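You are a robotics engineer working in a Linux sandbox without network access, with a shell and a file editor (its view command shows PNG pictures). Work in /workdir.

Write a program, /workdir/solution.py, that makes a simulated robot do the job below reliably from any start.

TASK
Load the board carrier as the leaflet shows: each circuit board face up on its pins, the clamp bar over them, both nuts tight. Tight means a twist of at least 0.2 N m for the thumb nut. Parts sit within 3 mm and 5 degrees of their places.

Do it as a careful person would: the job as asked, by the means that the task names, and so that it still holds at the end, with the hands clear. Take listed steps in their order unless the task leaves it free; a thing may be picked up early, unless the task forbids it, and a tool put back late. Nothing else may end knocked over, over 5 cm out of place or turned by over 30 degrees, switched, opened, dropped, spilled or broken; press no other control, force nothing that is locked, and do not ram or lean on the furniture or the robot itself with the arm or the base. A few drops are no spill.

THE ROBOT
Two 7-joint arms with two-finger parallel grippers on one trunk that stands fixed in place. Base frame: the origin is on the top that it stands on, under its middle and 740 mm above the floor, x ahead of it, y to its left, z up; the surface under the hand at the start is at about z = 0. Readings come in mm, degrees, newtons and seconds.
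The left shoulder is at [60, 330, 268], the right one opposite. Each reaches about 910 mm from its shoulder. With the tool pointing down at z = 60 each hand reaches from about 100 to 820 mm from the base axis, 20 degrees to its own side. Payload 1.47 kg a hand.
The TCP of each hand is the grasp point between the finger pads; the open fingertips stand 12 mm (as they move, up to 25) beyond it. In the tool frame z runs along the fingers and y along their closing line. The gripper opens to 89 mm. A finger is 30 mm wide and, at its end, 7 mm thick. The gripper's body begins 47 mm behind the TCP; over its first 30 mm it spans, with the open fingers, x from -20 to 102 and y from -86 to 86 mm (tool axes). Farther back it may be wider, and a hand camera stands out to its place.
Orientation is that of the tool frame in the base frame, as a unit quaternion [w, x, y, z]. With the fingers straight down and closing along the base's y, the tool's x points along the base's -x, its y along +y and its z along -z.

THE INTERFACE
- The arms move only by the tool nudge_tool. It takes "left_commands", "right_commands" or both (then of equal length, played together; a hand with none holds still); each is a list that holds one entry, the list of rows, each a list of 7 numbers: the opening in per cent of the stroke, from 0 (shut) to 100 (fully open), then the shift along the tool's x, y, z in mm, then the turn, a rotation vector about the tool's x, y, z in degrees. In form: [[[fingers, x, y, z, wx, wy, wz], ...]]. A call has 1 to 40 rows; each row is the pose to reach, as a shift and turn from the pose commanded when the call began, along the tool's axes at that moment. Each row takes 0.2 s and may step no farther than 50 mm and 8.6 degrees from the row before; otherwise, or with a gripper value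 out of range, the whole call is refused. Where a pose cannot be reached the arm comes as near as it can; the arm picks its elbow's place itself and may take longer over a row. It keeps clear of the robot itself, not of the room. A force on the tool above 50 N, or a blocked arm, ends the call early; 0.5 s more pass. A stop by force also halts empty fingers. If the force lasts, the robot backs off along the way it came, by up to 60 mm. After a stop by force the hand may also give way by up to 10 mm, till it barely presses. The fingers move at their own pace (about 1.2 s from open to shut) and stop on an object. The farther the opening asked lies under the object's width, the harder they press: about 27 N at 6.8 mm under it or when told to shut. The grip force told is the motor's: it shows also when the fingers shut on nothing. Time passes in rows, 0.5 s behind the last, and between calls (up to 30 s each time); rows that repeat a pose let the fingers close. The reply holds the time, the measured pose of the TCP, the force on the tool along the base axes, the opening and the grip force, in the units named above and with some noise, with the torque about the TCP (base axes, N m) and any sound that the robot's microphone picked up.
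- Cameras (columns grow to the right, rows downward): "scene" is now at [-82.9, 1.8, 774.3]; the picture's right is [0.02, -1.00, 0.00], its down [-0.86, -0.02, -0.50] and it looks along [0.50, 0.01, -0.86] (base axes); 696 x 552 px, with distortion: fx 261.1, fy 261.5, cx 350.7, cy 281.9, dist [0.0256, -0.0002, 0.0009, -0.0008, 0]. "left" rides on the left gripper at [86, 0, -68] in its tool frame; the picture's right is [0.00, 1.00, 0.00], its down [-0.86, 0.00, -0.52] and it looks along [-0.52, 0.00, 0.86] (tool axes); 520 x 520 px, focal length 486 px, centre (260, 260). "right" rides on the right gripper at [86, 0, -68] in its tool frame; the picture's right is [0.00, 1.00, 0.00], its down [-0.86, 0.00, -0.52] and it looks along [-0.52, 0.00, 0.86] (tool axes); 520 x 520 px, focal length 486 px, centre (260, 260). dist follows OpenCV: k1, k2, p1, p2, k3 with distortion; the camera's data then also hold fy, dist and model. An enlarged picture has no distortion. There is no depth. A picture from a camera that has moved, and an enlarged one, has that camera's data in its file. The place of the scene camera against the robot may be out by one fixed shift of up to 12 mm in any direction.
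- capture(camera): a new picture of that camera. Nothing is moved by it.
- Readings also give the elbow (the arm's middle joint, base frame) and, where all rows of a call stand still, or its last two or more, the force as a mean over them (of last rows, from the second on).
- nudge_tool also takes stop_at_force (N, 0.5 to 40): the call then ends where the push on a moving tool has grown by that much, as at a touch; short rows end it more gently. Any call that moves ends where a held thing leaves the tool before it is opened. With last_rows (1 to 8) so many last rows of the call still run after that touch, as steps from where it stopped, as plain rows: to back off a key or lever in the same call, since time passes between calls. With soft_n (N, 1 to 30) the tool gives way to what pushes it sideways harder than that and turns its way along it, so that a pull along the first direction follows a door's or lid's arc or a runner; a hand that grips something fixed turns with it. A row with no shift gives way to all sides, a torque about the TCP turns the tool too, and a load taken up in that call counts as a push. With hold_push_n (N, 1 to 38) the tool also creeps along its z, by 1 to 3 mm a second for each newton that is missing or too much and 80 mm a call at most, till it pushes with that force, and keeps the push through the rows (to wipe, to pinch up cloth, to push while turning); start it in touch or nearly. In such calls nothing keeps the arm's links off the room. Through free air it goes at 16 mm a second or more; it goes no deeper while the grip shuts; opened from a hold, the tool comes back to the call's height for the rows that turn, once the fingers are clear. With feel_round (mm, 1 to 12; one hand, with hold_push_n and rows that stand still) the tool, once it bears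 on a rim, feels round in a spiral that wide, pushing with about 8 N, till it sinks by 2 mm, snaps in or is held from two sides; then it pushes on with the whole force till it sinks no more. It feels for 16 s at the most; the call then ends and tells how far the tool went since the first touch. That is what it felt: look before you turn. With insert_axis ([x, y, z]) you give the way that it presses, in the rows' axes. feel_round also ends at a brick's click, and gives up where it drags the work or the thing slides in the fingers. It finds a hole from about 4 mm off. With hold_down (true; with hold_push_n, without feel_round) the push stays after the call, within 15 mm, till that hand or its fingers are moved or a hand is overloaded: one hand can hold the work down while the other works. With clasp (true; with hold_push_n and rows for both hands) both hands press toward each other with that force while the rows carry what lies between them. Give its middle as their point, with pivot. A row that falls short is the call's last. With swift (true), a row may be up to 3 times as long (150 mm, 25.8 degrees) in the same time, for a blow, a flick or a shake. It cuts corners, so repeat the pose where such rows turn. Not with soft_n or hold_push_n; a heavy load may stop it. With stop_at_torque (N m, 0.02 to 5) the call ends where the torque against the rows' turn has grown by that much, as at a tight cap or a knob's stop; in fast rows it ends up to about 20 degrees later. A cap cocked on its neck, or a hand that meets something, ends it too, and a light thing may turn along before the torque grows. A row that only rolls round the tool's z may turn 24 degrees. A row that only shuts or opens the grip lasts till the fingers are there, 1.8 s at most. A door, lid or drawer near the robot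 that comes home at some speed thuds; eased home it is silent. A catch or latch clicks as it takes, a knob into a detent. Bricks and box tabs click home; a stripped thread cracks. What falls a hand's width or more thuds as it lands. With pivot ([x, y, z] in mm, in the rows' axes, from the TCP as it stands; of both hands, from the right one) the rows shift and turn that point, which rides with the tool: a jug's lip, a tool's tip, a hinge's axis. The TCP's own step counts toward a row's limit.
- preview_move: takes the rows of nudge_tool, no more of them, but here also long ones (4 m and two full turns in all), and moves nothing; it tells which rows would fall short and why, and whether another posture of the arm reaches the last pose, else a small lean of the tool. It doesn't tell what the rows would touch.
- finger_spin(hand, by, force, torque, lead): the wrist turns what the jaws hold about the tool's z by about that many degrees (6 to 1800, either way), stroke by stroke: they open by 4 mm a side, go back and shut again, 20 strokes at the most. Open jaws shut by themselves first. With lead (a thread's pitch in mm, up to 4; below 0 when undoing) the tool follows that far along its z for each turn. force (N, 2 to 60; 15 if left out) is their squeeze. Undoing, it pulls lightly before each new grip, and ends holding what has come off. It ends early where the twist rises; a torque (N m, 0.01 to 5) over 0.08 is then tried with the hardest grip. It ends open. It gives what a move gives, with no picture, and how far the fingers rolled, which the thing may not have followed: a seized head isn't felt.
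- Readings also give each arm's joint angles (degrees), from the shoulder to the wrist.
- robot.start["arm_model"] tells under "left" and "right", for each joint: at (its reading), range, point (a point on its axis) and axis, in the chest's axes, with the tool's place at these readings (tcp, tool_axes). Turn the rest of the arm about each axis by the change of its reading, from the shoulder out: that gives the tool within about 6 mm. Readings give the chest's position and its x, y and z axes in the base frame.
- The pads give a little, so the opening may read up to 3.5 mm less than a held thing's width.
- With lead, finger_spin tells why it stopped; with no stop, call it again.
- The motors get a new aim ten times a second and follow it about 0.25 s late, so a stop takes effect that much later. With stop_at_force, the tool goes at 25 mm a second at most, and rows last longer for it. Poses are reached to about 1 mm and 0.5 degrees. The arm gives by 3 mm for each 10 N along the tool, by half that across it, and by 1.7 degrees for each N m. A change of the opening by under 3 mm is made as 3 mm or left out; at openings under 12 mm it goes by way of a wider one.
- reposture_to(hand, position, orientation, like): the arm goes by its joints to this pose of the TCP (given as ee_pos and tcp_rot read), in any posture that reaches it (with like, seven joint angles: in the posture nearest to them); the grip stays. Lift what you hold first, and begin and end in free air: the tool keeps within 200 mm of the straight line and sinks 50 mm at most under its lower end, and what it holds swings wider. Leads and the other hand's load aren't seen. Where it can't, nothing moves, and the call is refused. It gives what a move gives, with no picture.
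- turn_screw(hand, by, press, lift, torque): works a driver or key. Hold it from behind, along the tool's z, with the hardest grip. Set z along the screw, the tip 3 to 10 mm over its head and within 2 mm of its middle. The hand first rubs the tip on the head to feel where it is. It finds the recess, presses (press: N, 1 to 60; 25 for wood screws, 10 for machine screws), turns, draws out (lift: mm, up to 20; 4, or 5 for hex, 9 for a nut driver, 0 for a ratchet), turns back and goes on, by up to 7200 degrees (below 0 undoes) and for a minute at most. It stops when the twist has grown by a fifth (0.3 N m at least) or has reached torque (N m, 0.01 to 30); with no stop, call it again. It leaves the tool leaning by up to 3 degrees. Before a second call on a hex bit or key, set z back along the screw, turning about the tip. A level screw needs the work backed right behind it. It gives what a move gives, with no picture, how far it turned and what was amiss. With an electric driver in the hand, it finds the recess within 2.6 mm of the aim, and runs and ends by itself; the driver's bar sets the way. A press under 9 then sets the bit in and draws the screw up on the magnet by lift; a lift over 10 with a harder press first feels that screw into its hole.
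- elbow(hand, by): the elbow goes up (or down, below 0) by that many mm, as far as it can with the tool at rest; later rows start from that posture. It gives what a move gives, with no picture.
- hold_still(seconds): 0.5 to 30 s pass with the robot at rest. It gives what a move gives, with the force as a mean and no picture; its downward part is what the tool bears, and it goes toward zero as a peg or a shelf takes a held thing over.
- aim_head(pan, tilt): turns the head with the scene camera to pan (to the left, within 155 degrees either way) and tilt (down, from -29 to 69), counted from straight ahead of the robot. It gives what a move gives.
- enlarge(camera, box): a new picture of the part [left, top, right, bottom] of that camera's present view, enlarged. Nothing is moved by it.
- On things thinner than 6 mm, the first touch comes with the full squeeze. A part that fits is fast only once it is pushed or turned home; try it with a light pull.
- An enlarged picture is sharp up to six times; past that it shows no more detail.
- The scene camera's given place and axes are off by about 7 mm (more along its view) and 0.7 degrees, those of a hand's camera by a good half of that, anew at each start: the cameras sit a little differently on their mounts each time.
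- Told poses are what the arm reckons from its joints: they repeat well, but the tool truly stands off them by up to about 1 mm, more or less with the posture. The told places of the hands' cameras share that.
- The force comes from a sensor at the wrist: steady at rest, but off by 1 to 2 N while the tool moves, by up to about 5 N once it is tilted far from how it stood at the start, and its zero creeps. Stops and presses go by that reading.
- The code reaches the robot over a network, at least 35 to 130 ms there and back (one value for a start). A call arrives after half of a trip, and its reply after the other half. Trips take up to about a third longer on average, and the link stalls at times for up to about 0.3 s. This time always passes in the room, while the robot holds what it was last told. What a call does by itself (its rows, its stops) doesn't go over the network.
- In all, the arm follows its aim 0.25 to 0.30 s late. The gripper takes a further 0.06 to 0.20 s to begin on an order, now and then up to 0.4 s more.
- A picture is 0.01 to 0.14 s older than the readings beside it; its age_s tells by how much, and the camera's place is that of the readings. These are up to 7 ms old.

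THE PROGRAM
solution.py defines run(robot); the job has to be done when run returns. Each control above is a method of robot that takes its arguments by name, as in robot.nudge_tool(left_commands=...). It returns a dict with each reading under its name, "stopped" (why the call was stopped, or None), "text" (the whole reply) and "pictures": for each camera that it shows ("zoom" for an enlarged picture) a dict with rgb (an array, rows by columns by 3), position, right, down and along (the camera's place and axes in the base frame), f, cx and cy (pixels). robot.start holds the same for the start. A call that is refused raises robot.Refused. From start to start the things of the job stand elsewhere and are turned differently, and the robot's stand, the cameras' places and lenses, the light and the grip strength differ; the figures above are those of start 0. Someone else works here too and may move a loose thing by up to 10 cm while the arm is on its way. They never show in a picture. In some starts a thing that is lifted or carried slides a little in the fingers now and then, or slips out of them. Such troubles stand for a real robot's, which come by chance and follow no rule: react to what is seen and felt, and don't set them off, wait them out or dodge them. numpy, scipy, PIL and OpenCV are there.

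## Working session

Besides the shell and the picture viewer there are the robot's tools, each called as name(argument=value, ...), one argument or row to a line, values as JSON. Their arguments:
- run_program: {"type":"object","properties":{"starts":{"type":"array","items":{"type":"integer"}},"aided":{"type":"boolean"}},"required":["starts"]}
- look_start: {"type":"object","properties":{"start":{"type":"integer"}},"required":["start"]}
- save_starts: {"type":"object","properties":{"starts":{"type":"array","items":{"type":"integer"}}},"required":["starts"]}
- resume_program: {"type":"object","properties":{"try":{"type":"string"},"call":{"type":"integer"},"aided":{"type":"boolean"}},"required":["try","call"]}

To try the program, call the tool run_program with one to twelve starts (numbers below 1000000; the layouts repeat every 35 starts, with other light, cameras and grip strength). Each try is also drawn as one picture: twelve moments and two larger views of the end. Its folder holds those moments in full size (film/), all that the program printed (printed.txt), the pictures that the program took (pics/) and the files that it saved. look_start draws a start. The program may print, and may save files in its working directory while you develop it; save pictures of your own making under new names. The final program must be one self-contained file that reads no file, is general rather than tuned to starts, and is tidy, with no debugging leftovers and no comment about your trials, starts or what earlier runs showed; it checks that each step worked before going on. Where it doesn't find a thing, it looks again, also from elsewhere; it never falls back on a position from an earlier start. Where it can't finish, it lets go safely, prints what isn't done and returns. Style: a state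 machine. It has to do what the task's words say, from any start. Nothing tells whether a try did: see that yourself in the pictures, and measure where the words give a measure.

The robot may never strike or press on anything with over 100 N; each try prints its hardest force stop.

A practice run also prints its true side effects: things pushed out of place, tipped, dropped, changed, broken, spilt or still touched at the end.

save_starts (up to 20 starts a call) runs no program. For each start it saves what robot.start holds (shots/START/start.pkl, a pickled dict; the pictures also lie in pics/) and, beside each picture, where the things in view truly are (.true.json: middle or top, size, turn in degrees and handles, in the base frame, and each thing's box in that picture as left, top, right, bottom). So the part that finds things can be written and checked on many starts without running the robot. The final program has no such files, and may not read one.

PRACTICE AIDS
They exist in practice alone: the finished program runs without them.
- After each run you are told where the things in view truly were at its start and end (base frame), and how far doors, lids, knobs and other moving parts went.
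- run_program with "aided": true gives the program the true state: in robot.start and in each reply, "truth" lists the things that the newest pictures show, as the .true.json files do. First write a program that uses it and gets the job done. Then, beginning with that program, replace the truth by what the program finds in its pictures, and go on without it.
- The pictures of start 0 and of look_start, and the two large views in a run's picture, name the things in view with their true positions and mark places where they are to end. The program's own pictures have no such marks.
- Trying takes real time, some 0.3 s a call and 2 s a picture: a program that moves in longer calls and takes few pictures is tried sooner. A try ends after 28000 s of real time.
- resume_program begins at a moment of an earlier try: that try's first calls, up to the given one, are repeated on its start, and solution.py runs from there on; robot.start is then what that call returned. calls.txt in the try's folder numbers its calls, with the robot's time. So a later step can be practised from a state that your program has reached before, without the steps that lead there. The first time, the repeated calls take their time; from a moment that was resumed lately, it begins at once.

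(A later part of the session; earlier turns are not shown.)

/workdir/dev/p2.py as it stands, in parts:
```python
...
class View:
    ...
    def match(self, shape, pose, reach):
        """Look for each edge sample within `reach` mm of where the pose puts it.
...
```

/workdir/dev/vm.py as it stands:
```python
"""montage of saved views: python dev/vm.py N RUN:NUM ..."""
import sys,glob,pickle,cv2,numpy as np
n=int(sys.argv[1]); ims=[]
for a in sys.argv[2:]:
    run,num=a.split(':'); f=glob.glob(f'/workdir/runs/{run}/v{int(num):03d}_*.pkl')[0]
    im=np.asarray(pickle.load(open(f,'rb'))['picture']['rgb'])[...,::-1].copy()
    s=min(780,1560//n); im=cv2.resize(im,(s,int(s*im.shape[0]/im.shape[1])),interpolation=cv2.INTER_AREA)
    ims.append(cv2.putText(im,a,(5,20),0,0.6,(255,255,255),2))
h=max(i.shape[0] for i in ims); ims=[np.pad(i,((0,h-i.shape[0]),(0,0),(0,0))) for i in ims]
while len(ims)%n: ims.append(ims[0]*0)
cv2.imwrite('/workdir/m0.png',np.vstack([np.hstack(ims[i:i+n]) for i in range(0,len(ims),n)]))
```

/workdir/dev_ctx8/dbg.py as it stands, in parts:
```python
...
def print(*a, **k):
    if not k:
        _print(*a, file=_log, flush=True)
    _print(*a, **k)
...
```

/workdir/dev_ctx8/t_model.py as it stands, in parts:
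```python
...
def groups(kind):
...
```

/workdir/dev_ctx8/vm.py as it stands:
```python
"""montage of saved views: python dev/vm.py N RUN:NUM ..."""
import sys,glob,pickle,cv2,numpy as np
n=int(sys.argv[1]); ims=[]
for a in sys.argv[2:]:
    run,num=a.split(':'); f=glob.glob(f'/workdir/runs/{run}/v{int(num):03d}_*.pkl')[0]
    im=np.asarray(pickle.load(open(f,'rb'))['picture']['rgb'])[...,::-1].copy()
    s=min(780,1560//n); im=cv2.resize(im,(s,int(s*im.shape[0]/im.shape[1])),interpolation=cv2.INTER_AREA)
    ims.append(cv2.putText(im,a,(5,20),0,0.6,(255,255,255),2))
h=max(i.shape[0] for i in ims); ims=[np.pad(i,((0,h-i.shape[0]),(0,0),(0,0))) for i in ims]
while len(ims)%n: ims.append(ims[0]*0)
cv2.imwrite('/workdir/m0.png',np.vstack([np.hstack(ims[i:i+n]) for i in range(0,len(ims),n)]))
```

```bash
cd /workdir; python dev/vm.py 4 032_start223:77 032_start223:78 032_start223:84 032_start223:95 032_start223:96 032_start223:102 032_start223:83 032_start223:89; for r in 227 229 234 237; do echo == $r; awk '/DROPPED (second|first)/{f=1} f' runs/032_start$r/log.txt | grep  "DROPPED\|cands\|pick\|^[a-z_]*:\|between" | cut -c1-150 | head -$([ $r = 227 ] && echo 45 || echo 12); done
```

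```text
== 227
DROPPED first nut [302.1 118.4 117.7] t 0.7287476662981629
carry: dropped
   cands v077_left [('nut_leaning', 314, -23, 43, 0, 0.75, 0.75), ('nut_leaning', 260, 49, 55, 0, 0.75, 0.71), ('nut', 311, -3, 52, 0, 0.65, 0.65), ('
approach: the first nut seems out of reach
   cands v082_left [('nut_leaning', 311, -13, 54, 0, 0.69, 0.66), ('nut_leaning', 315, 54, 49, 0, 0.65, 0.65), ('nut_leaning', 312, -11, 56, 0, 0.69, 
   cands v083_left [('nut_on_its_side', 354, 141, 26, 0, 1.0, 1.0), ('nut_leaning', 354, 138, 27, 0, 0.82, 0.82), ('nut_on_its_side', 354, 140, 27, 0,
   pick [(13.2, 'left', (0, 15, 3), 11.5), (14.4, 'right', (0, 15, 3), 11.5)]
   cands v084_left [('nut_on_its_side', 355, 140, 27, 0, 0.96, 0.96)]
   fit between v085_left [354.43 140.53  26.59] yaw 92.42 tilt 0.02 score 0.73 seen 1.00
   cands v086_left [('nut_on_its_side', 462, 244, 28, 0, 1.0, 1.0), ('nut_on_its_side', 462, 244, 29, 0, 1.0, 1.0), ('nut_leaning', 460, 248, 29, 0, 0
   pick [(4.6, 'left', (0, -28, 3), 1.1), (7.8, 'right', (0, -28, 3), 1.1)]
   cands v087_left [('nut_on_its_side', 463, 242, 27, 0, 0.82, 0.82), ('nut_on_its_side', 463, 242, 27, 0, 0.81, 0.81), ('nut_on_its_side', 463, 242, 
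   fit between v088_left [463.41 242.35  26.4 ] yaw 46.76 tilt 0.10 score 0.60 seen 1.00
   cands v089_left [('nut', 440, 315, 18, 0, 1.0, 1.0), ('nut', 439, 315, 19, 0, 1.0, 1.0), ('nut_on_its_side', 441, 315, 26, 0, 0.74, 0.74), ('nut_le
   pick [(-1.1, 'left', (300, 0, 0), 0.2), (-1.0, 'left', (270, 0, 0), 0.2), (-0.8, 'left', (240, 0, 0), 0.2), (-0.7, 'left', (210, 0, 0), 0.2)]
   cands v090_left [('nut', 439, 315, 19, 0, 0.77, 0.77), ('nut', 439, 315, 19, 0, 0.77, 0.77), ('nut', 439, 315, 19, 0, 0.77, 0.77), ('nut', 439, 315
   fit between v091_left [439.37 314.8   18.38] yaw 0.03 tilt 0.03 score 0.65 seen 1.00
   pick [(1.7, 'right', (90, 0, 0), 0.2), (1.8, 'right', (60, 0, 0), 0.2), (3.8, 'right', (30, 0, 0), 0.2), (4.5, 'right', (300, 0, 0), 0.2)]
   cands v094_right [('nut', 573, -328, 18, 0, 0.88, 0.88), ('nut', 573, -328, 18, 0, 0.88, 0.88), ('nut', 573, -328, 18, 0, 0.88, 0.88), ('nut', 573,
   fit between v095_right [ 572.58 -327.59   17.99] yaw -0.00 tilt 0.02 score 0.77 seen 1.00
DROPPED second nut [ 373.5 -196.6  136.8] t 0.5754793185058394
carry: dropped
   cands v100_right [('nut_leaning', 488, -359, 30, 0, 1.0, 0.99), ('nut_leaning', 488, -357, 31, 0, 1.0, 0.98), ('nut_on_its_side', 488, -360, 31, 0,
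   pick [(4.5, 'right', (0, -28, 3), 1.1)]
   cands v101_right [('nut_on_its_side', 490, -357, 24, 0, 0.5, 0.49), ('nut_on_its_side', 490, -356, 24, 0, 0.46, 0.45), ('nut_leaning', 490, -363, 2
approach: the second nut isn't where it was
   cands v106_right [('nut_on_its_side', 309, -92, 54, 0, 0.68, 0.59), ('nut_on_its_side', 308, -92, 53, 0, 0.64, 0.57), ('nut_on_its_side', 311, -92,
   cands v107_right [('nut_leaning', 245, -109, 51, 0, 0.7, 0.7), ('nut', 255, -49, 51, 0, 0.59, 0.59), ('nut_leaning', 240, -100, 43, 0, 0.66, 0.62),
   cands v108_right [('nut_on_its_side', 292, -140, 51, 0, 0.54, 0.54), ('nut_overturned', 298, -112, 48, 0, 0.47, 0.47), ('nut_on_its_side', 320, -25
   cands v109_right [('nut_leaning', 489, -361, 29, 0, 1.0, 1.0), ('nut_leaning', 489, -361, 29, 0, 1.0, 1.0), ('nut_leaning', 489, -361, 29, 0, 1.0, 
   pick [(5.5, 'right', (0, -15, 3), 3.6)]
   cands v110_right [('nut_leaning', 489, -362, 27, 0, 0.64, 0.64), ('nut_leaning', 490, -362, 28, 0, 0.63, 0.63), ('nut_leaning', 490, -362, 28, 0, 0
   fit between v111_right [ 489.9  -362.09   27.73] yaw 97.69 tilt 0.02 score 0.42 seen 1.00
grasp: the second nut has been moved
   cands v116_right [('nut_on_its_side', 534, -213, 31, 0, 0.34, 0.32), ('nut_leaning', 538, 32, 28, 0, 0.26, 0.26), ('nut_leaning', 528, -203, 29, 0,
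   cands v117_right [('nut_leaning', 255, 19, 54, 0, 0.67, 0.67), ('nut_leaning', 255, -32, 50, 0, 0.66, 0.63), ('nut_leaning', 247, -42, 58, 0, 0.66,
   cands v118_right [('nut_leaning', 490, -363, 28, 0, 1.0, 1.0), ('nut_leaning', 490, -363, 28, 0, 1.0, 1.0), ('nut_leaning', 490, -363, 28, 0, 1.0, 
   pick [(10.4, 'right', (0, -28, 3), 1.1)]
   cands v119_right [('nut_leaning', 489, -357, 25, 0, 0.53, 0.52), ('nut_on_its_side', 491, -368, 30, 0, 0.48, 0.47), ('nut_leaning', 489, -358, 26, 
approach: the second nut isn't where it was
   cands v124_right [('nut_leaning', 250, -150, 72, 0, 0.72, 0.54), ('nut_on_its_side', 247, -162, 77, 0, 0.64, 0.47), ('nut', 243, -148, 58, 0, 0.58,
   cands v125_left [('nut_leaning', 320, 56, 51, 0, 0.77, 0.77), ('nut_leaning', 319, 56, 49, 0, 0.7, 0.7), ('nut_on_its_side', 320, 49, 50, 0, 0.6, 0
   pick [(17.7, 'left', (0, 0, 3), 16.3), (18.1, 'right', (0, 0, 3), 16.3)]
   cands v126_left [('nut_leaning', 316, 35, 43, 0, 0.75, 0.67), ('nut_on_its_side', 316, 76, 51, 0, 0.6, 0.54), ('nut', 318, 39, 45, 0, 0.5, 0.5), ('
approach: the second nut isn't where it was
== 229
DROPPED first nut [352.6 188.3 122.1] t 0.5476096257220081
carry: dropped
   cands v066_left [('nut_on_its_side', 438, 224, 25, 0, 1.0, 0.99), ('nut_on_its_side', 438, 224, 25, 0, 1.0, 0.99), ('nut_on_its_side', 438, 224, 24
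   pick [(7.2, 'left', (0, -28, 3), 2.6)]
   cands v067_left [('nut_on_its_side', 437, 224, 26, 0, 0.82, 0.82), ('nut_on_its_side', 437, 225, 27, 0, 0.77, 0.77), ('nut_on_its_side', 437, 225, 
   fit between v068_left [437.  224.6  26.2] yaw -77.59 tilt 0.07 score 0.64 seen 1.00
   cands v069_left [('nut', 535, 360, 16, 0, 1.0, 1.0), ('nut_on_its_side', 534, 363, 29, 0, 0.8, 0.8), ('nut_on_its_side', 534, 363, 30, 0, 0.77, 0.7
   pick [(-0.3, 'left', (300, 0, 0), 0.2), (-0.2, 'left', (270, 0, 0), 0.2), (-0.0, 'left', (240, 0, 0), 0.2), (0.1, 'left', (330, 0, 0), 0.2)]
   cands v070_left [('nut', 534, 361, 18, 0, 0.77, 0.77), ('nut', 534, 361, 18, 0, 0.77, 0.77), ('nut', 534, 361, 18, 0, 0.77, 0.77), ('nut', 534, 361
   fit between v071_left [533.95 361.37  18.  ] yaw 0.00 tilt 0.00 score 0.00 seen 0.00
grasp: the first nut has been moved
   pick [(-0.2, 'left', (270, 0, 0), 0.2), (-0.0, 'left', (240, 0, 0), 0.2), (0.1, 'left', (330, 0, 0), 0.2), (0.1, 'left', (210, 0, 0), 0.2)]
== 234
DROPPED first nut [ 282.4 -175.   119.8] t 0.7695432500159333
carry: dropped
   cands v094_right [('nut_leaning', 312, -197, 25, 0, 0.95, 0.94), ('nut_on_its_side', 305, -191, 27, 0, 0.58, 0.58), ('nut_on_its_side', 304, -188, 
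approach: the first nut seems out of reach
   cands v099_right [('nut_leaning', 312, -194, 29, 0, 1.0, 1.0), ('nut_leaning', 311, -195, 27, 0, 1.0, 1.0), ('nut_leaning', 300, -78, 59, 0, 0.62, 
approach: the first nut seems out of reach
   cands v104_right [('nut_leaning', 312, -195, 30, 0, 0.85, 0.84), ('nut_leaning', 239, -20, 52, 0, 0.67, 0.67), ('nut_on_its_side', 290, -85, 41, 0,
   pick [(9.9, 'right', (0, 0, 3), 8.8), (11.1, 'left', (0, 0, 3), 8.8)]
   cands v105_right [('nut_leaning', 312, -195, 29, 0, 0.72, 0.72), ('nut_leaning', 315, -195, 33, 0, 0.62, 0.58), ('nut_on_its_side', 321, -197, 40, 
approach: the first nut seems out of reach
   cands v110_right [('nut_leaning', 311, -194, 27, 0, 0.91, 0.91), ('nut_leaning', 311, -194, 27, 0, 0.91, 0.91), ('nut_leaning', 311, -194, 27, 0, 0
approach: the first nut seems out of reach
== 237
DROPPED first nut [125.6  -2.3 136.2] t 0.6315362366298981
carry: dropped
   pick [(2.3, 'right', (120, 0, 0), 0.2), (2.6, 'left', (120, 0, 0), 0.2), (2.7, 'right', (150, 0, 0), 0.2), (3.1, 'left', (150, 0, 0), 0.2)]
   cands v068_right [('nut_overturned', 111, -68, 18, 0, 0.87, 0.87), ('nut_overturned', 111, -68, 18, 0, 0.87, 0.87), ('nut_leaning', 113, -71, 27, 0
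   pick [(5.6, 'left', (120, -15, 0), 3.9), (5.7, 'left', (150, -15, 0), 3.9), (5.8, 'left', (90, -15, 0), 3.9), (7.1, 'right', (180, -15, 0), 3.9)]
   cands v069_left [('nut_overturned', 110, -68, 18, 0, 0.66, 0.66), ('nut_overturned', 110, -68, 18, 0, 0.66, 0.66), ('nut_overturned', 110, -68, 18,
   fit between v070_left [110.71 -68.83  18.65] yaw -0.00 tilt 0.01 score 0.57 seen 1.00
   cands v071_left [('nut_overturned', 179, 164, 18, 0, 0.86, 0.86), ('nut_overturned', 177, 163, 16, 0, 0.86, 0.83), ('nut_leaning', 193, 176, 32, 0,
approach: the first nut seems out of reach
   cands v076_left [('nut_overturned', 179, 164, 18, 0, 0.81, 0.81), ('nut_overturned', 177, 163, 16, 0, 0.81, 0.78), ('nut_overturned', 177, 163, 16,
approach: the first nut seems out of reach
   cands v081_left [('nut_overturned', 177, 164, 16, 0, 0.84, 0.84), ('nut_overturned', 177, 164, 16, 0, 0.84, 0.84), ('nut_overturned', 177, 164, 16,
```

View /workdir/m0.png

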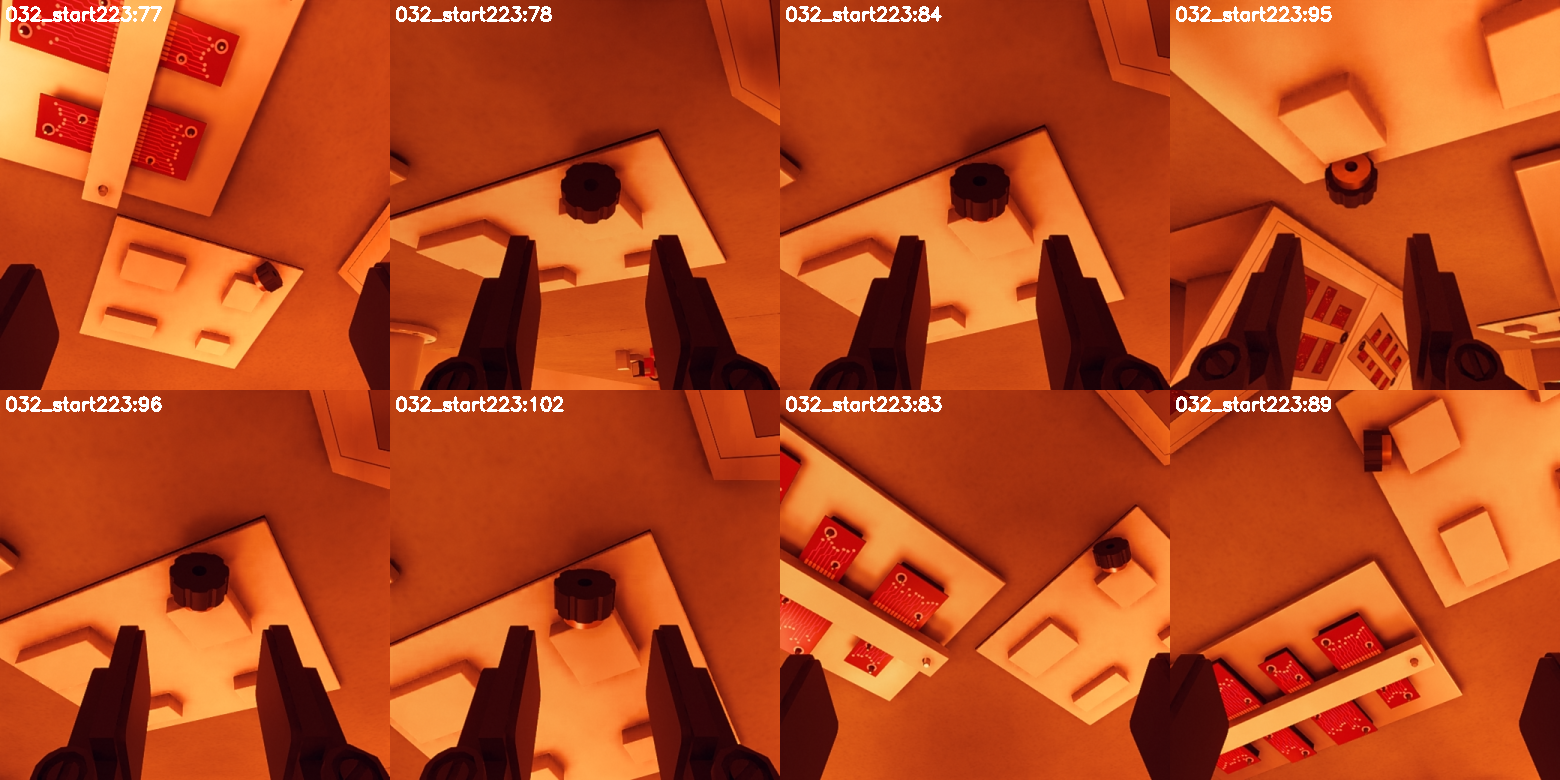

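```bash
cd /workdir; cat > dev/t_flip.py <<'EOF'
"""outcomes of TURN_OVER: python dev/t_flip.py RUN..."""
import sys,re
for run in sys.argv[1:]:
    last=None; pend=None; info=''
    for l in open(run+'/log.txt'):
        m=re.match(r'\s+fit (\S+) v\d+_(left|right) \[(.*?)\] yaw (\S+)',l)
        if m and m[1] not in('carrier','between','held','placed'):
            last=(m[1],[round(float(x)) for x in m[3].split()])
            if pend: print(run[5:],pend,info,'->',last); pend=None
        if l.startswith('STATE TURN_OVER'): pend=last; info=''
        m=re.match(r'\s+pick \[\((\S+), \S+ \((.*?)\)',l)
        if m and not pend: way=m[2]
        m=re.match(r'\s+move \[(.*?)\] err \[(.*?)\].*o (\S+) (\w*)',l)
        if m and pend and not info.count('|')>2: info+='|%s z%.0f%s'%(way if not info else '',float(m[1].split()[2])+float(m[2].split()[2]),'*' if m[4] else '')
        m=re.match(r'\s+tipping \[\(\S+ \S+ array\(\[(.*?)\]',l)
        if m: pend=(pend,m[1])
EOF
python dev/t_flip.py runs/032* | cut -c1-200;  awk '/DROPPED clamp/{f=1} f' runs/032_start238/log.txt | grep -v "^   grip\|fit carrier\|^   go\|RECOVER\|SURVEY\|LOCATE\|CHOOSE" | cut -c1-170 | head -120 | grep -v "^   move" 
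```

```text
032_start213 (('nut_on_its_side', [312, 172, 27]), '239., 220.,  19.') |0, 0, 3 z80| z35| z25* -> ('nut', [238, 264, 16])
032_start222 (('bar_askew', [405, 49, 40]), '477.,  25.,  25.') |0, 0, 0 z85| z41| z27 -> ('bar', [478, 26, 12])
032_start224 (('nut_on_its_side', [418, 236, 27]), '321., 488.,  19.') |0, -15, 3 z79| z36| z29* -> ('nut', [534, 408, 18])
032_start227 (('bar_askew', [387, -64, 15]), ' 502., -121.,   59.') |0, 0, 0 z120| z75| z59 -> ('bar', [500, -122, 12])
032_start227 (('nut_on_its_side', [355, 140, 27]), '477., 223.,  22.') |0, 15, 3 z82| z38| z26* -> ('nut_on_its_side', [463, 244, 27])
032_start227 (('nut_on_its_side', [462, 242, 27]), '398., 258.,  19.') |0, -28, 3 z79| z79| z34 -> ('nut', [440, 315, 18])
032_start227 (('nut_leaning', [489, -362, 27]), ' 277., -463.,   25.') |0, 15, 3 z86| z41| z29* -> ('nut', [475, -465, 18])
032_start229 (('nut_on_its_side', [436, 226, 27]), '557., 322.,  18.') |0, -28, 3 z78| z34| z28* -> ('nut', [535, 362, 18])
032_start234 (('bar_askew', [284, 0, 42]), '450.,  52.,  70.') |180, 15, 0 z130| z86| z70 -> ('bar', [451, 59, 12])
032_start237 (('nut_overturned', [110, -68, 18]), ' 206., -114.,   28.') |120, -15, 0 z107| z64| z47 -> ('nut_overturned', [179, 164, 18])
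032_start238 (('bar_on_its_side', [342, 54, 40]), '489.,  76.,  69.') |180, 0, 0 z118| z71| z68* -> ('narrow_overturned', [397, 66, 29])
032_start239 (('nut_on_its_side', [347, -180, 27]), ' 360., -180.,   20.') |0, 0, 3 z80| z35| z25* -> ('nut', [400, -217, 18])
032_start239 (('nut_on_its_side', [493, 0, 27]), '480.,  21.,  19.') |0, 0, 3 z79| z35| z25* -> ('nut', [479, -15, 18])
032_start240 (('bar_on_its_side', [449, 34, 26]), '464.,  10.,  65.') |0, 0, 0 z125| z82| z65 -> ('bar', [516, 11, 12])
032_start240 (('nut_on_its_side', [354, 362, 33]), '445., 490.,  22.') |0, 0, 3 z82| z38| z31* -> ('nut', [515, 366, 18])
032_start240 (('nut_overturned', [409, -287, 18]), ' 355., -395.,   27.') |60, -15, 0 z87| z43| z27 -> ('nut_on_its_side', [403, -340, 27])
032_start240 (('nut_on_its_side', [405, -339, 27]), ' 482., -388.,   19.') |0, -28, 3 z79| z34| z30* -> ('nut', [426, -390, 18])
DROPPED clamp bar [334.1   7.7 110.4] t 0.9206288433396062
carry: dropped
   TRUTH  clamp bar [356.0, 49.0, 37.0] -88.0 48 [23.0, 52.0]
   found [('nut', 200, 23, 0, 1.0), ('nut', 475, 272, 0, 1.0)]
STATE HUNT clamp bar t=285 call 202
   cands v055_right [('bar_on_its_side', 354, 26, 28, 0, 0.96, 0.72), ('bar_on_its_side', 354, 24, 27, 0, 0.95, 0.71), ('bar_askew', 358, 30, 35, 19, 0.66, 0.66), ('bar_a
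   cands v056_left [('bar_on_its_side', 435, 49, 40, 1, 0.67, 0.67), ('bar_on_its_side', 435, 47, 37, 2, 0.63, 0.63), ('bar', 428, 53, 45, 2, 0.6, 0.6), ('bar_on_its_side
   cands v057_left [('bar_on_its_side', 336, 49, 67, 0, 0.99, 0.99), ('bar_on_its_side', 338, 37, 65, 2, 0.92, 0.92), ('bar_on_its_side', 337, 10, 68, 0, 0.79, 0.79), ('b
   fit bar_on_its_side v057_left [335.98  48.71  67.27] yaw 92.58 tilt 0.00 score 0.99 seen 1.00
STATE APPROACH clamp bar t=306 call 215
   pick [(1.8, 'left', (0, 0, 0), 0.2), (2.4, 'left', (180, 0, 0), 0.2), (2.7, 'right', (0, 0, 0), 0.2), (2.9, 'right', (180, 0, 0), 0.2)]
   cands v058_left [('bar', 359, 34, 22, 0, 0.82, 0.69), ('bar', 359, 34, 21, 0, 0.82, 0.68), ('bar_askew', 359, 34, 20, 7, 0.84, 0.68), ('bar_askew', 359, 34, 19, 7, 0.8
approach: the clamp bar isn't where it was
   found [('nut', 200, 23, 0, 1.0), ('nut', 475, 272, 0, 1.0)]
STATE HUNT clamp bar t=315 call 224
   cands v063_right [('bar_on_its_side', 332, 60, 72, 1, 0.97, 0.97), ('bar_on_its_side', 334, 60, 69, 2, 0.96, 0.96), ('bar_on_its_side', 331, 59, 73, 0, 0.96, 0.72), ('
   fit bar_on_its_side v063_right [332.17  58.7   71.96] yaw 92.59 tilt 0.00 score 0.97 seen 1.00
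STATE APPROACH clamp bar t=321 call 228
   pick [(2.0, 'left', (0, 0, 0), 0.2), (2.5, 'right', (0, 0, 0), 0.2), (2.8, 'left', (180, 0, 0), 0.2), (2.8, 'right', (180, 0, 0), 0.2)]
   cands v064_left [('bar', 359, 51, 19, 0, 0.82, 0.66), ('bar', 359, 51, 19, 0, 0.82, 0.65), ('bar_askew', 359, 53, 18, 13, 0.87, 0.69), ('bar_askew', 359, 51, 18, 4, 0.
approach: the clamp bar isn't where it was
   found [('nut', 200, 23, 0, 1.0), ('nut', 475, 272, 0, 1.0)]
STATE HUNT clamp bar t=333 call 238
   cands v069_left [('bar_askew', 357, 32, 43, 10, 0.83, 0.83), ('bar', 357, 32, 43, 0, 0.76, 0.76), ('bar_askew', 357, 47, 42, 10, 0.8, 0.8), ('bar', 357, 48, 42, 1, 0.6
   fit bar_askew v069_left [357.45  31.67  42.67] yaw 92.61 tilt 9.60 score 0.78 seen 1.00
STATE APPROACH clamp bar t=340 call 242
   pick [(1.9, 'left', (180, 0, 0), 0.3), (2.1, 'left', (0, 0, 0), 0.3), (2.6, 'right', (0, 0, 0), 0.3), (2.9, 'right', (180, 0, 0), 0.3)]
   cands v070_left [('bar_askew', 359, 32, 45, 16, 0.78, 0.78), ('bar_askew', 359, 32, 44, 10, 0.78, 0.78), ('bar_askew', 359, 32, 44, 10, 0.78, 0.78), ('bar_askew', 359,
   fit bar_askew v070_left [358.78  32.43  44.87] yaw 92.64 tilt 15.84 score 0.73 seen 1.00
STATE GRASP clamp bar t=346 call 246
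   fit between v071_left [359.12  32.41  43.23] yaw 92.66 tilt 15.82 score 0.74 seen 0.32
   bite 9.271788756311194
grasp: the clamp bar isn't between the fingers
STATE APPROACH clamp bar t=358 call 252
   pick [(2.2, 'left', (0, 0, 0), 0.3), (2.4, 'right', (0, 0, 0), 0.3)]
   cands v072_left [('bar', 360, 26, 50, 0, 0.84, 0.84), ('bar', 360, 26, 50, 0, 0.84, 0.84), ('bar_askew', 359, 27, 46, 9, 0.86, 0.86), ('bar_askew', 359, 27, 46, 10, 0.
   fit bar v072_left [360.29  26.33  50.35] yaw 92.60 tilt 0.00 score 0.84 seen 1.00
STATE APPROACH clamp bar t=364 call 256
   pick [(6.3, 'left', (0, 15, 0), 3.9), (6.7, 'right', (0, 15, 0), 3.9), (6.8, 'left', (0, -15, 0), 3.9), (7.0, 'right', (0, -15, 0), 3.9)]
   cands v073_left [('bar', 356, 36, 28, 0, 0.86, 0.81), ('bar', 356, 36, 28, 0, 0.86, 0.8), ('bar_askew', 356, 36, 29, 3, 0.87, 0.83), ('bar_askew', 356, 36, 29, 4, 0.87
   fit bar v073_left [356.02  35.7   28.17] yaw 92.65 tilt 0.00 score 0.81 seen 1.00
STATE APPROACH clamp bar t=370 call 260
   pick [(6.9, 'left', (0, 15, 0), 4.6), (7.3, 'right', (0, 15, 0), 4.6), (7.3, 'left', (0, -15, 0), 4.6), (7.8, 'right', (0, -15, 0), 4.6)]
   cands v074_left [('bar', 356, 37, 27, 0, 0.86, 0.79), ('bar', 356, 37, 27, 0, 0.86, 0.79), ('bar', 356, 37, 27, 0, 0.86, 0.79), ('bar', 356, 37, 27, 0, 0.86, 0.79)]
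   fit bar v074_left [356.45  36.59  27.23] yaw 92.61 tilt 0.00 score 0.79 seen 1.00
STATE GRASP clamp bar t=375 call 264
   fit between v075_left [356.16  36.49  32.07] yaw 92.70 tilt 0.16 score 0.68 seen 0.26
grasp: the clamp bar has been moved
STATE APPROACH clamp bar t=383 call 269
   pick [(7.8, 'left', (0, -15, 0), 5.2), (8.3, 'right', (0, -15, 0), 5.2), (8.4, 'right', (180, 15, 0), 5.2), (8.5, 'left', (180, 15, 0), 5.2)]
   cands v076_left [('bar_askew', 355, 56, 34, 8, 0.82, 0.82), ('bar', 356, 21, 33, 0, 0.77, 0.77), ('bar', 356, 21, 33, 0, 0.77, 0.77), ('bar_askew', 356, 21, 33, 1, 0.7
   fit bar_askew v076_left [355.08  56.02  34.22] yaw 92.63 tilt 8.07 score 0.77 seen 1.00
STATE APPROACH clamp bar t=390 call 274
   pick [(6.4, 'right', (180, 15, 0), 4.4), (6.5, 'left', (0, -15, 0), 4.4), (6.5, 'left', (180, 15, 0), 4.4), (6.7, 'left', (0, 15, 0), 5.3)]
   cands v077_right [('bar', 356, 49, 45, 0, 0.77, 0.77), ('bar_askew', 356, 49, 44, 12, 0.82, 0.82), ('bar_askew', 356, 49, 44, 4, 0.82, 0.82), ('bar_askew', 356, 49, 43
   fit bar_askew v077_right [356.43  48.67  43.51] yaw 92.72 tilt 12.40 score 0.77 seen 1.00
STATE GRASP clamp bar t=398 call 279
   fit between v078_right [356.25  48.65  42.52] yaw 92.74 tilt 12.39 score 0.78 seen 0.28
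   bite 8.704941931310099
grasp: the clamp bar isn't between the fingers
   found [('nut', 200, 23, 0, 1.0), ('nut', 475, 272, 0, 1.0)]
STATE HUNT clamp bar t=413 call 290
   cands v083_right [('bar_on_its_side', 228, 71, 55, 3, 0.71, 0.53), ('bar_askew', 253, 50, 32, 32, 0.54, 0.54), ('bar_askew', 255, -14, 35, 32, 0.5, 0.5), ('bar_on_its_
   cands v084_left [('bar', 276, 21, 38, 0, 0.61, 0.61), ('bar', 276, 21, 39, 1, 0.61, 0.61), ('bar_askew', 276, 26, 37, 12, 0.62, 0.62), ('bar_askew', 274, 24, 31, 12, 0
   cands v085_right [('bar_on_its_side', 568, 20, 28, 0, 0.91, 0.91), ('bar_on_its_side', 566, -50, 28, 0, 0.74, 0.74), ('bar_on_its_side', 560, -3, 55, 0, 0.95, 0.65), (
   fit bar_on_its_side v085_right [568.1   19.98  28.  ] yaw 88.25 tilt 0.00 score 0.91 seen 1.00
STATE APPROACH clamp bar t=438 call 304
approach: the clamp bar seems out of reach
   found [('nut', 200, 23, 0, 1.0), ('nut', 475, 272, 0, 1.0)]
STATE HUNT clamp bar t=442 call 309
   cands v090_left [('bar', 453, 92, 12, 0, 0.22, 0.22), ('bar_askew', 451, 155, 16, 3, 0.23, 0.23), ('bar_askew', 452, 84, 29, 5, 0.25, 0.21), ('bar_on_its_side', 428, 1
   cands v091_right [('bar', 323, -171, 24, 0, 0.51, 0.51), ('bar', 324, -170, 25, 0, 0.5, 0.5), ('bar_on_its_side', 343, -146, 55, 0, 0.44, 0.44), ('bar', 229, -349, 29,
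   cands v092_left [('bar', 268, 168, 49, 2, 0.66, 0.66), ('bar', 268, 168, 50, 2, 0.66, 0.66), ('bar_askew', 268, 168, 48, 5, 0.71, 0.71), ('bar_askew', 268, 168, 48, 12
   fit bar_askew v092_left [268.25 168.18  48.28] yaw 3.25 tilt 5.41 score 0.66 seen 1.00
STATE APPROACH clamp bar t=467 call 323
   pick [(1.4, 'left', (180, 0, 0), 0.3), (2.4, 'right', (0, 0, 0), 0.3), (2.5, 'right', (180, 0, 0), 0.3), (6.4, 'left', (0, 0, 0), 0.3)]
   cands v093_left [('bar', 276, 171, 36, 0, 0.45, 0.45), ('bar_askew', 276, 171, 35, 1, 0.45, 0.45), ('bar_askew', 276, 171, 35, 1, 0.45, 0.45), ('bar_askew', 275, 171, 
approach: the clamp bar isn't where it was
   found [('nut', 200, 23, 0, 1.0), ('nut', 475, 272, 0, 1.0)]
STATE HUNT clamp bar t=476 call 332
   cands v098_right [('bar_on_its_side', 325, -194, 36, 2, 0.57, 0.57), ('bar', 308, -196, 12, 0, 0.5, 0.47), ('bar_askew', 318, -201, 29, 3, 0.52, 0.52), ('bar', 225, -3
   cands v099_left [('bar_on_its_side', 259, 413, 40, 4, 0.47, 0.47), ('bar', 263, 414, 27, 1, 0.43, 0.43), ('bar_on_its_side', 265, 247, 37, 1, 0.41, 0.41), ('bar', 272,
   cands v100_right [('bar_on_its_side', 576, -140, 26, 0, 0.36, 0.36), ('bar_askew', 584, -121, 21, 18, 0.39, 0.36), ('bar_on_its_side', 425, -136, 27, 3, 0.31, 0.27), (
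   cands v101_left [('bar_askew', 615, 231, 22, 17, 0.36, 0.32), ('bar_askew', 568, 257, 41, 11, 0.07, -0.23)]
   cands v102_right [('bar', 219, -368, 7, 2, 0.66, 0.58), ('bar_on_its_side', 218, -372, 28, 0, 0.57, 0.55), ('bar_askew', 219, -368, 5, 10, 0.71, 0.59), ('bar_on_its_si
```

```bash
cd /workdir; cat > dev/t_slips.py <<'EOF'
import sys,re,numpy as np
for run in sys.argv[1:]:
    L=open(run+'/log.txt').read().split('\n'); state=None; grasp=None; tg=0
    for i,l in enumerate(L):
        m=re.match(r'STATE (\w+) (.*) t=(\d+)',l)
        if m: state=m.groups()
        m=re.match(r'\s+fit between \S+ \[(.*?)\]',l)
        if m: grasp=np.array(m[1].split(),float)
        if 'TEXT' in l and 'left the tool' in l:
            n=L[i+1]
            m=re.match(r'\s+(go \w+|move) \[(.*?)\].*? err \[(.*?)\]',n)
            if not m: print(run,n[:100]); continue
            goal=np.array(m[2].split(),float); err=np.array(m[3].split(),float)[:3]
            print(run[5:],state[0],state[1][:12],m[1],'way %.0f'%np.linalg.norm((goal-grasp)[:2]),'left %.0f'%np.linalg.norm(err),'goal z %.0f'%goal[2])
EOF
python dev/t_slips.py runs/02[2-4]* runs/028* runs/029* runs/03[0-2]* 2>&1; python dev/vm.py 4 032_start238:55 032_start238:57 032_start238:58 032_start238:70
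```

```text
022_start35 PUT_BACK first nut go left way 7 left 3 goal z 133
022_start44 GRASP second nut move way 6 left 2 goal z 43
022_start44 STAGE second nut move way 13 left 50 goal z 78
022_start44 GRASP second nut move way 34 left 1 goal z 126
022_start46 STAGE second nut go left way 349 left 197 goal z 131
024_start75 CARRY large board  go left way 299 left 55 goal z 98
024_start91 CARRY large board  go left way 237 left 116 goal z 97
028_start19 INSERT square board move way 295 left 1 goal z 57
028_start19 GRASP second nut move way 19 left 1 goal z 91
029_start12 GRASP large board  move way 25 left 0 goal z 88
030_start142 GRASP square board move way 0 left 1 goal z 94
030_start147 GRASP clamp bar move way 1 left 0 goal z 42
030_start150 CARRY square board go left way 284 left 41 goal z 98
030_start150 GRASP large board  move way 0 left 0 goal z 94
032_start227 CARRY large board  go right way 303 left 43 goal z 98
032_start233 CARRY square board go left way 365 left 202 goal z 98
032_start233 GRASP large board  move way 0 left 0 goal z 94
032_start233 GRASP clamp bar move way 0 left 0 goal z 90
032_start234 CARRY narrow board go right way 271 left 214 goal z 102
runs/032_start234    grip 25.0 -> 23.9 0.0 F [0.2 1.  1.1] stopped in row 3 (right hand): the held thing left the tool
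032_start234 CARRY narrow board go left way 418 left 62 goal z 99
032_start234 CARRY narrow board go right way 326 left 198 goal z 106
032_start238 INSERT clamp bar move way 14 left 10 goal z 48
032_start239 CARRY square board go left way 252 left 0 goal z 98
032_start240 CARRY square board go right way 190 left 1 goal z 101
```

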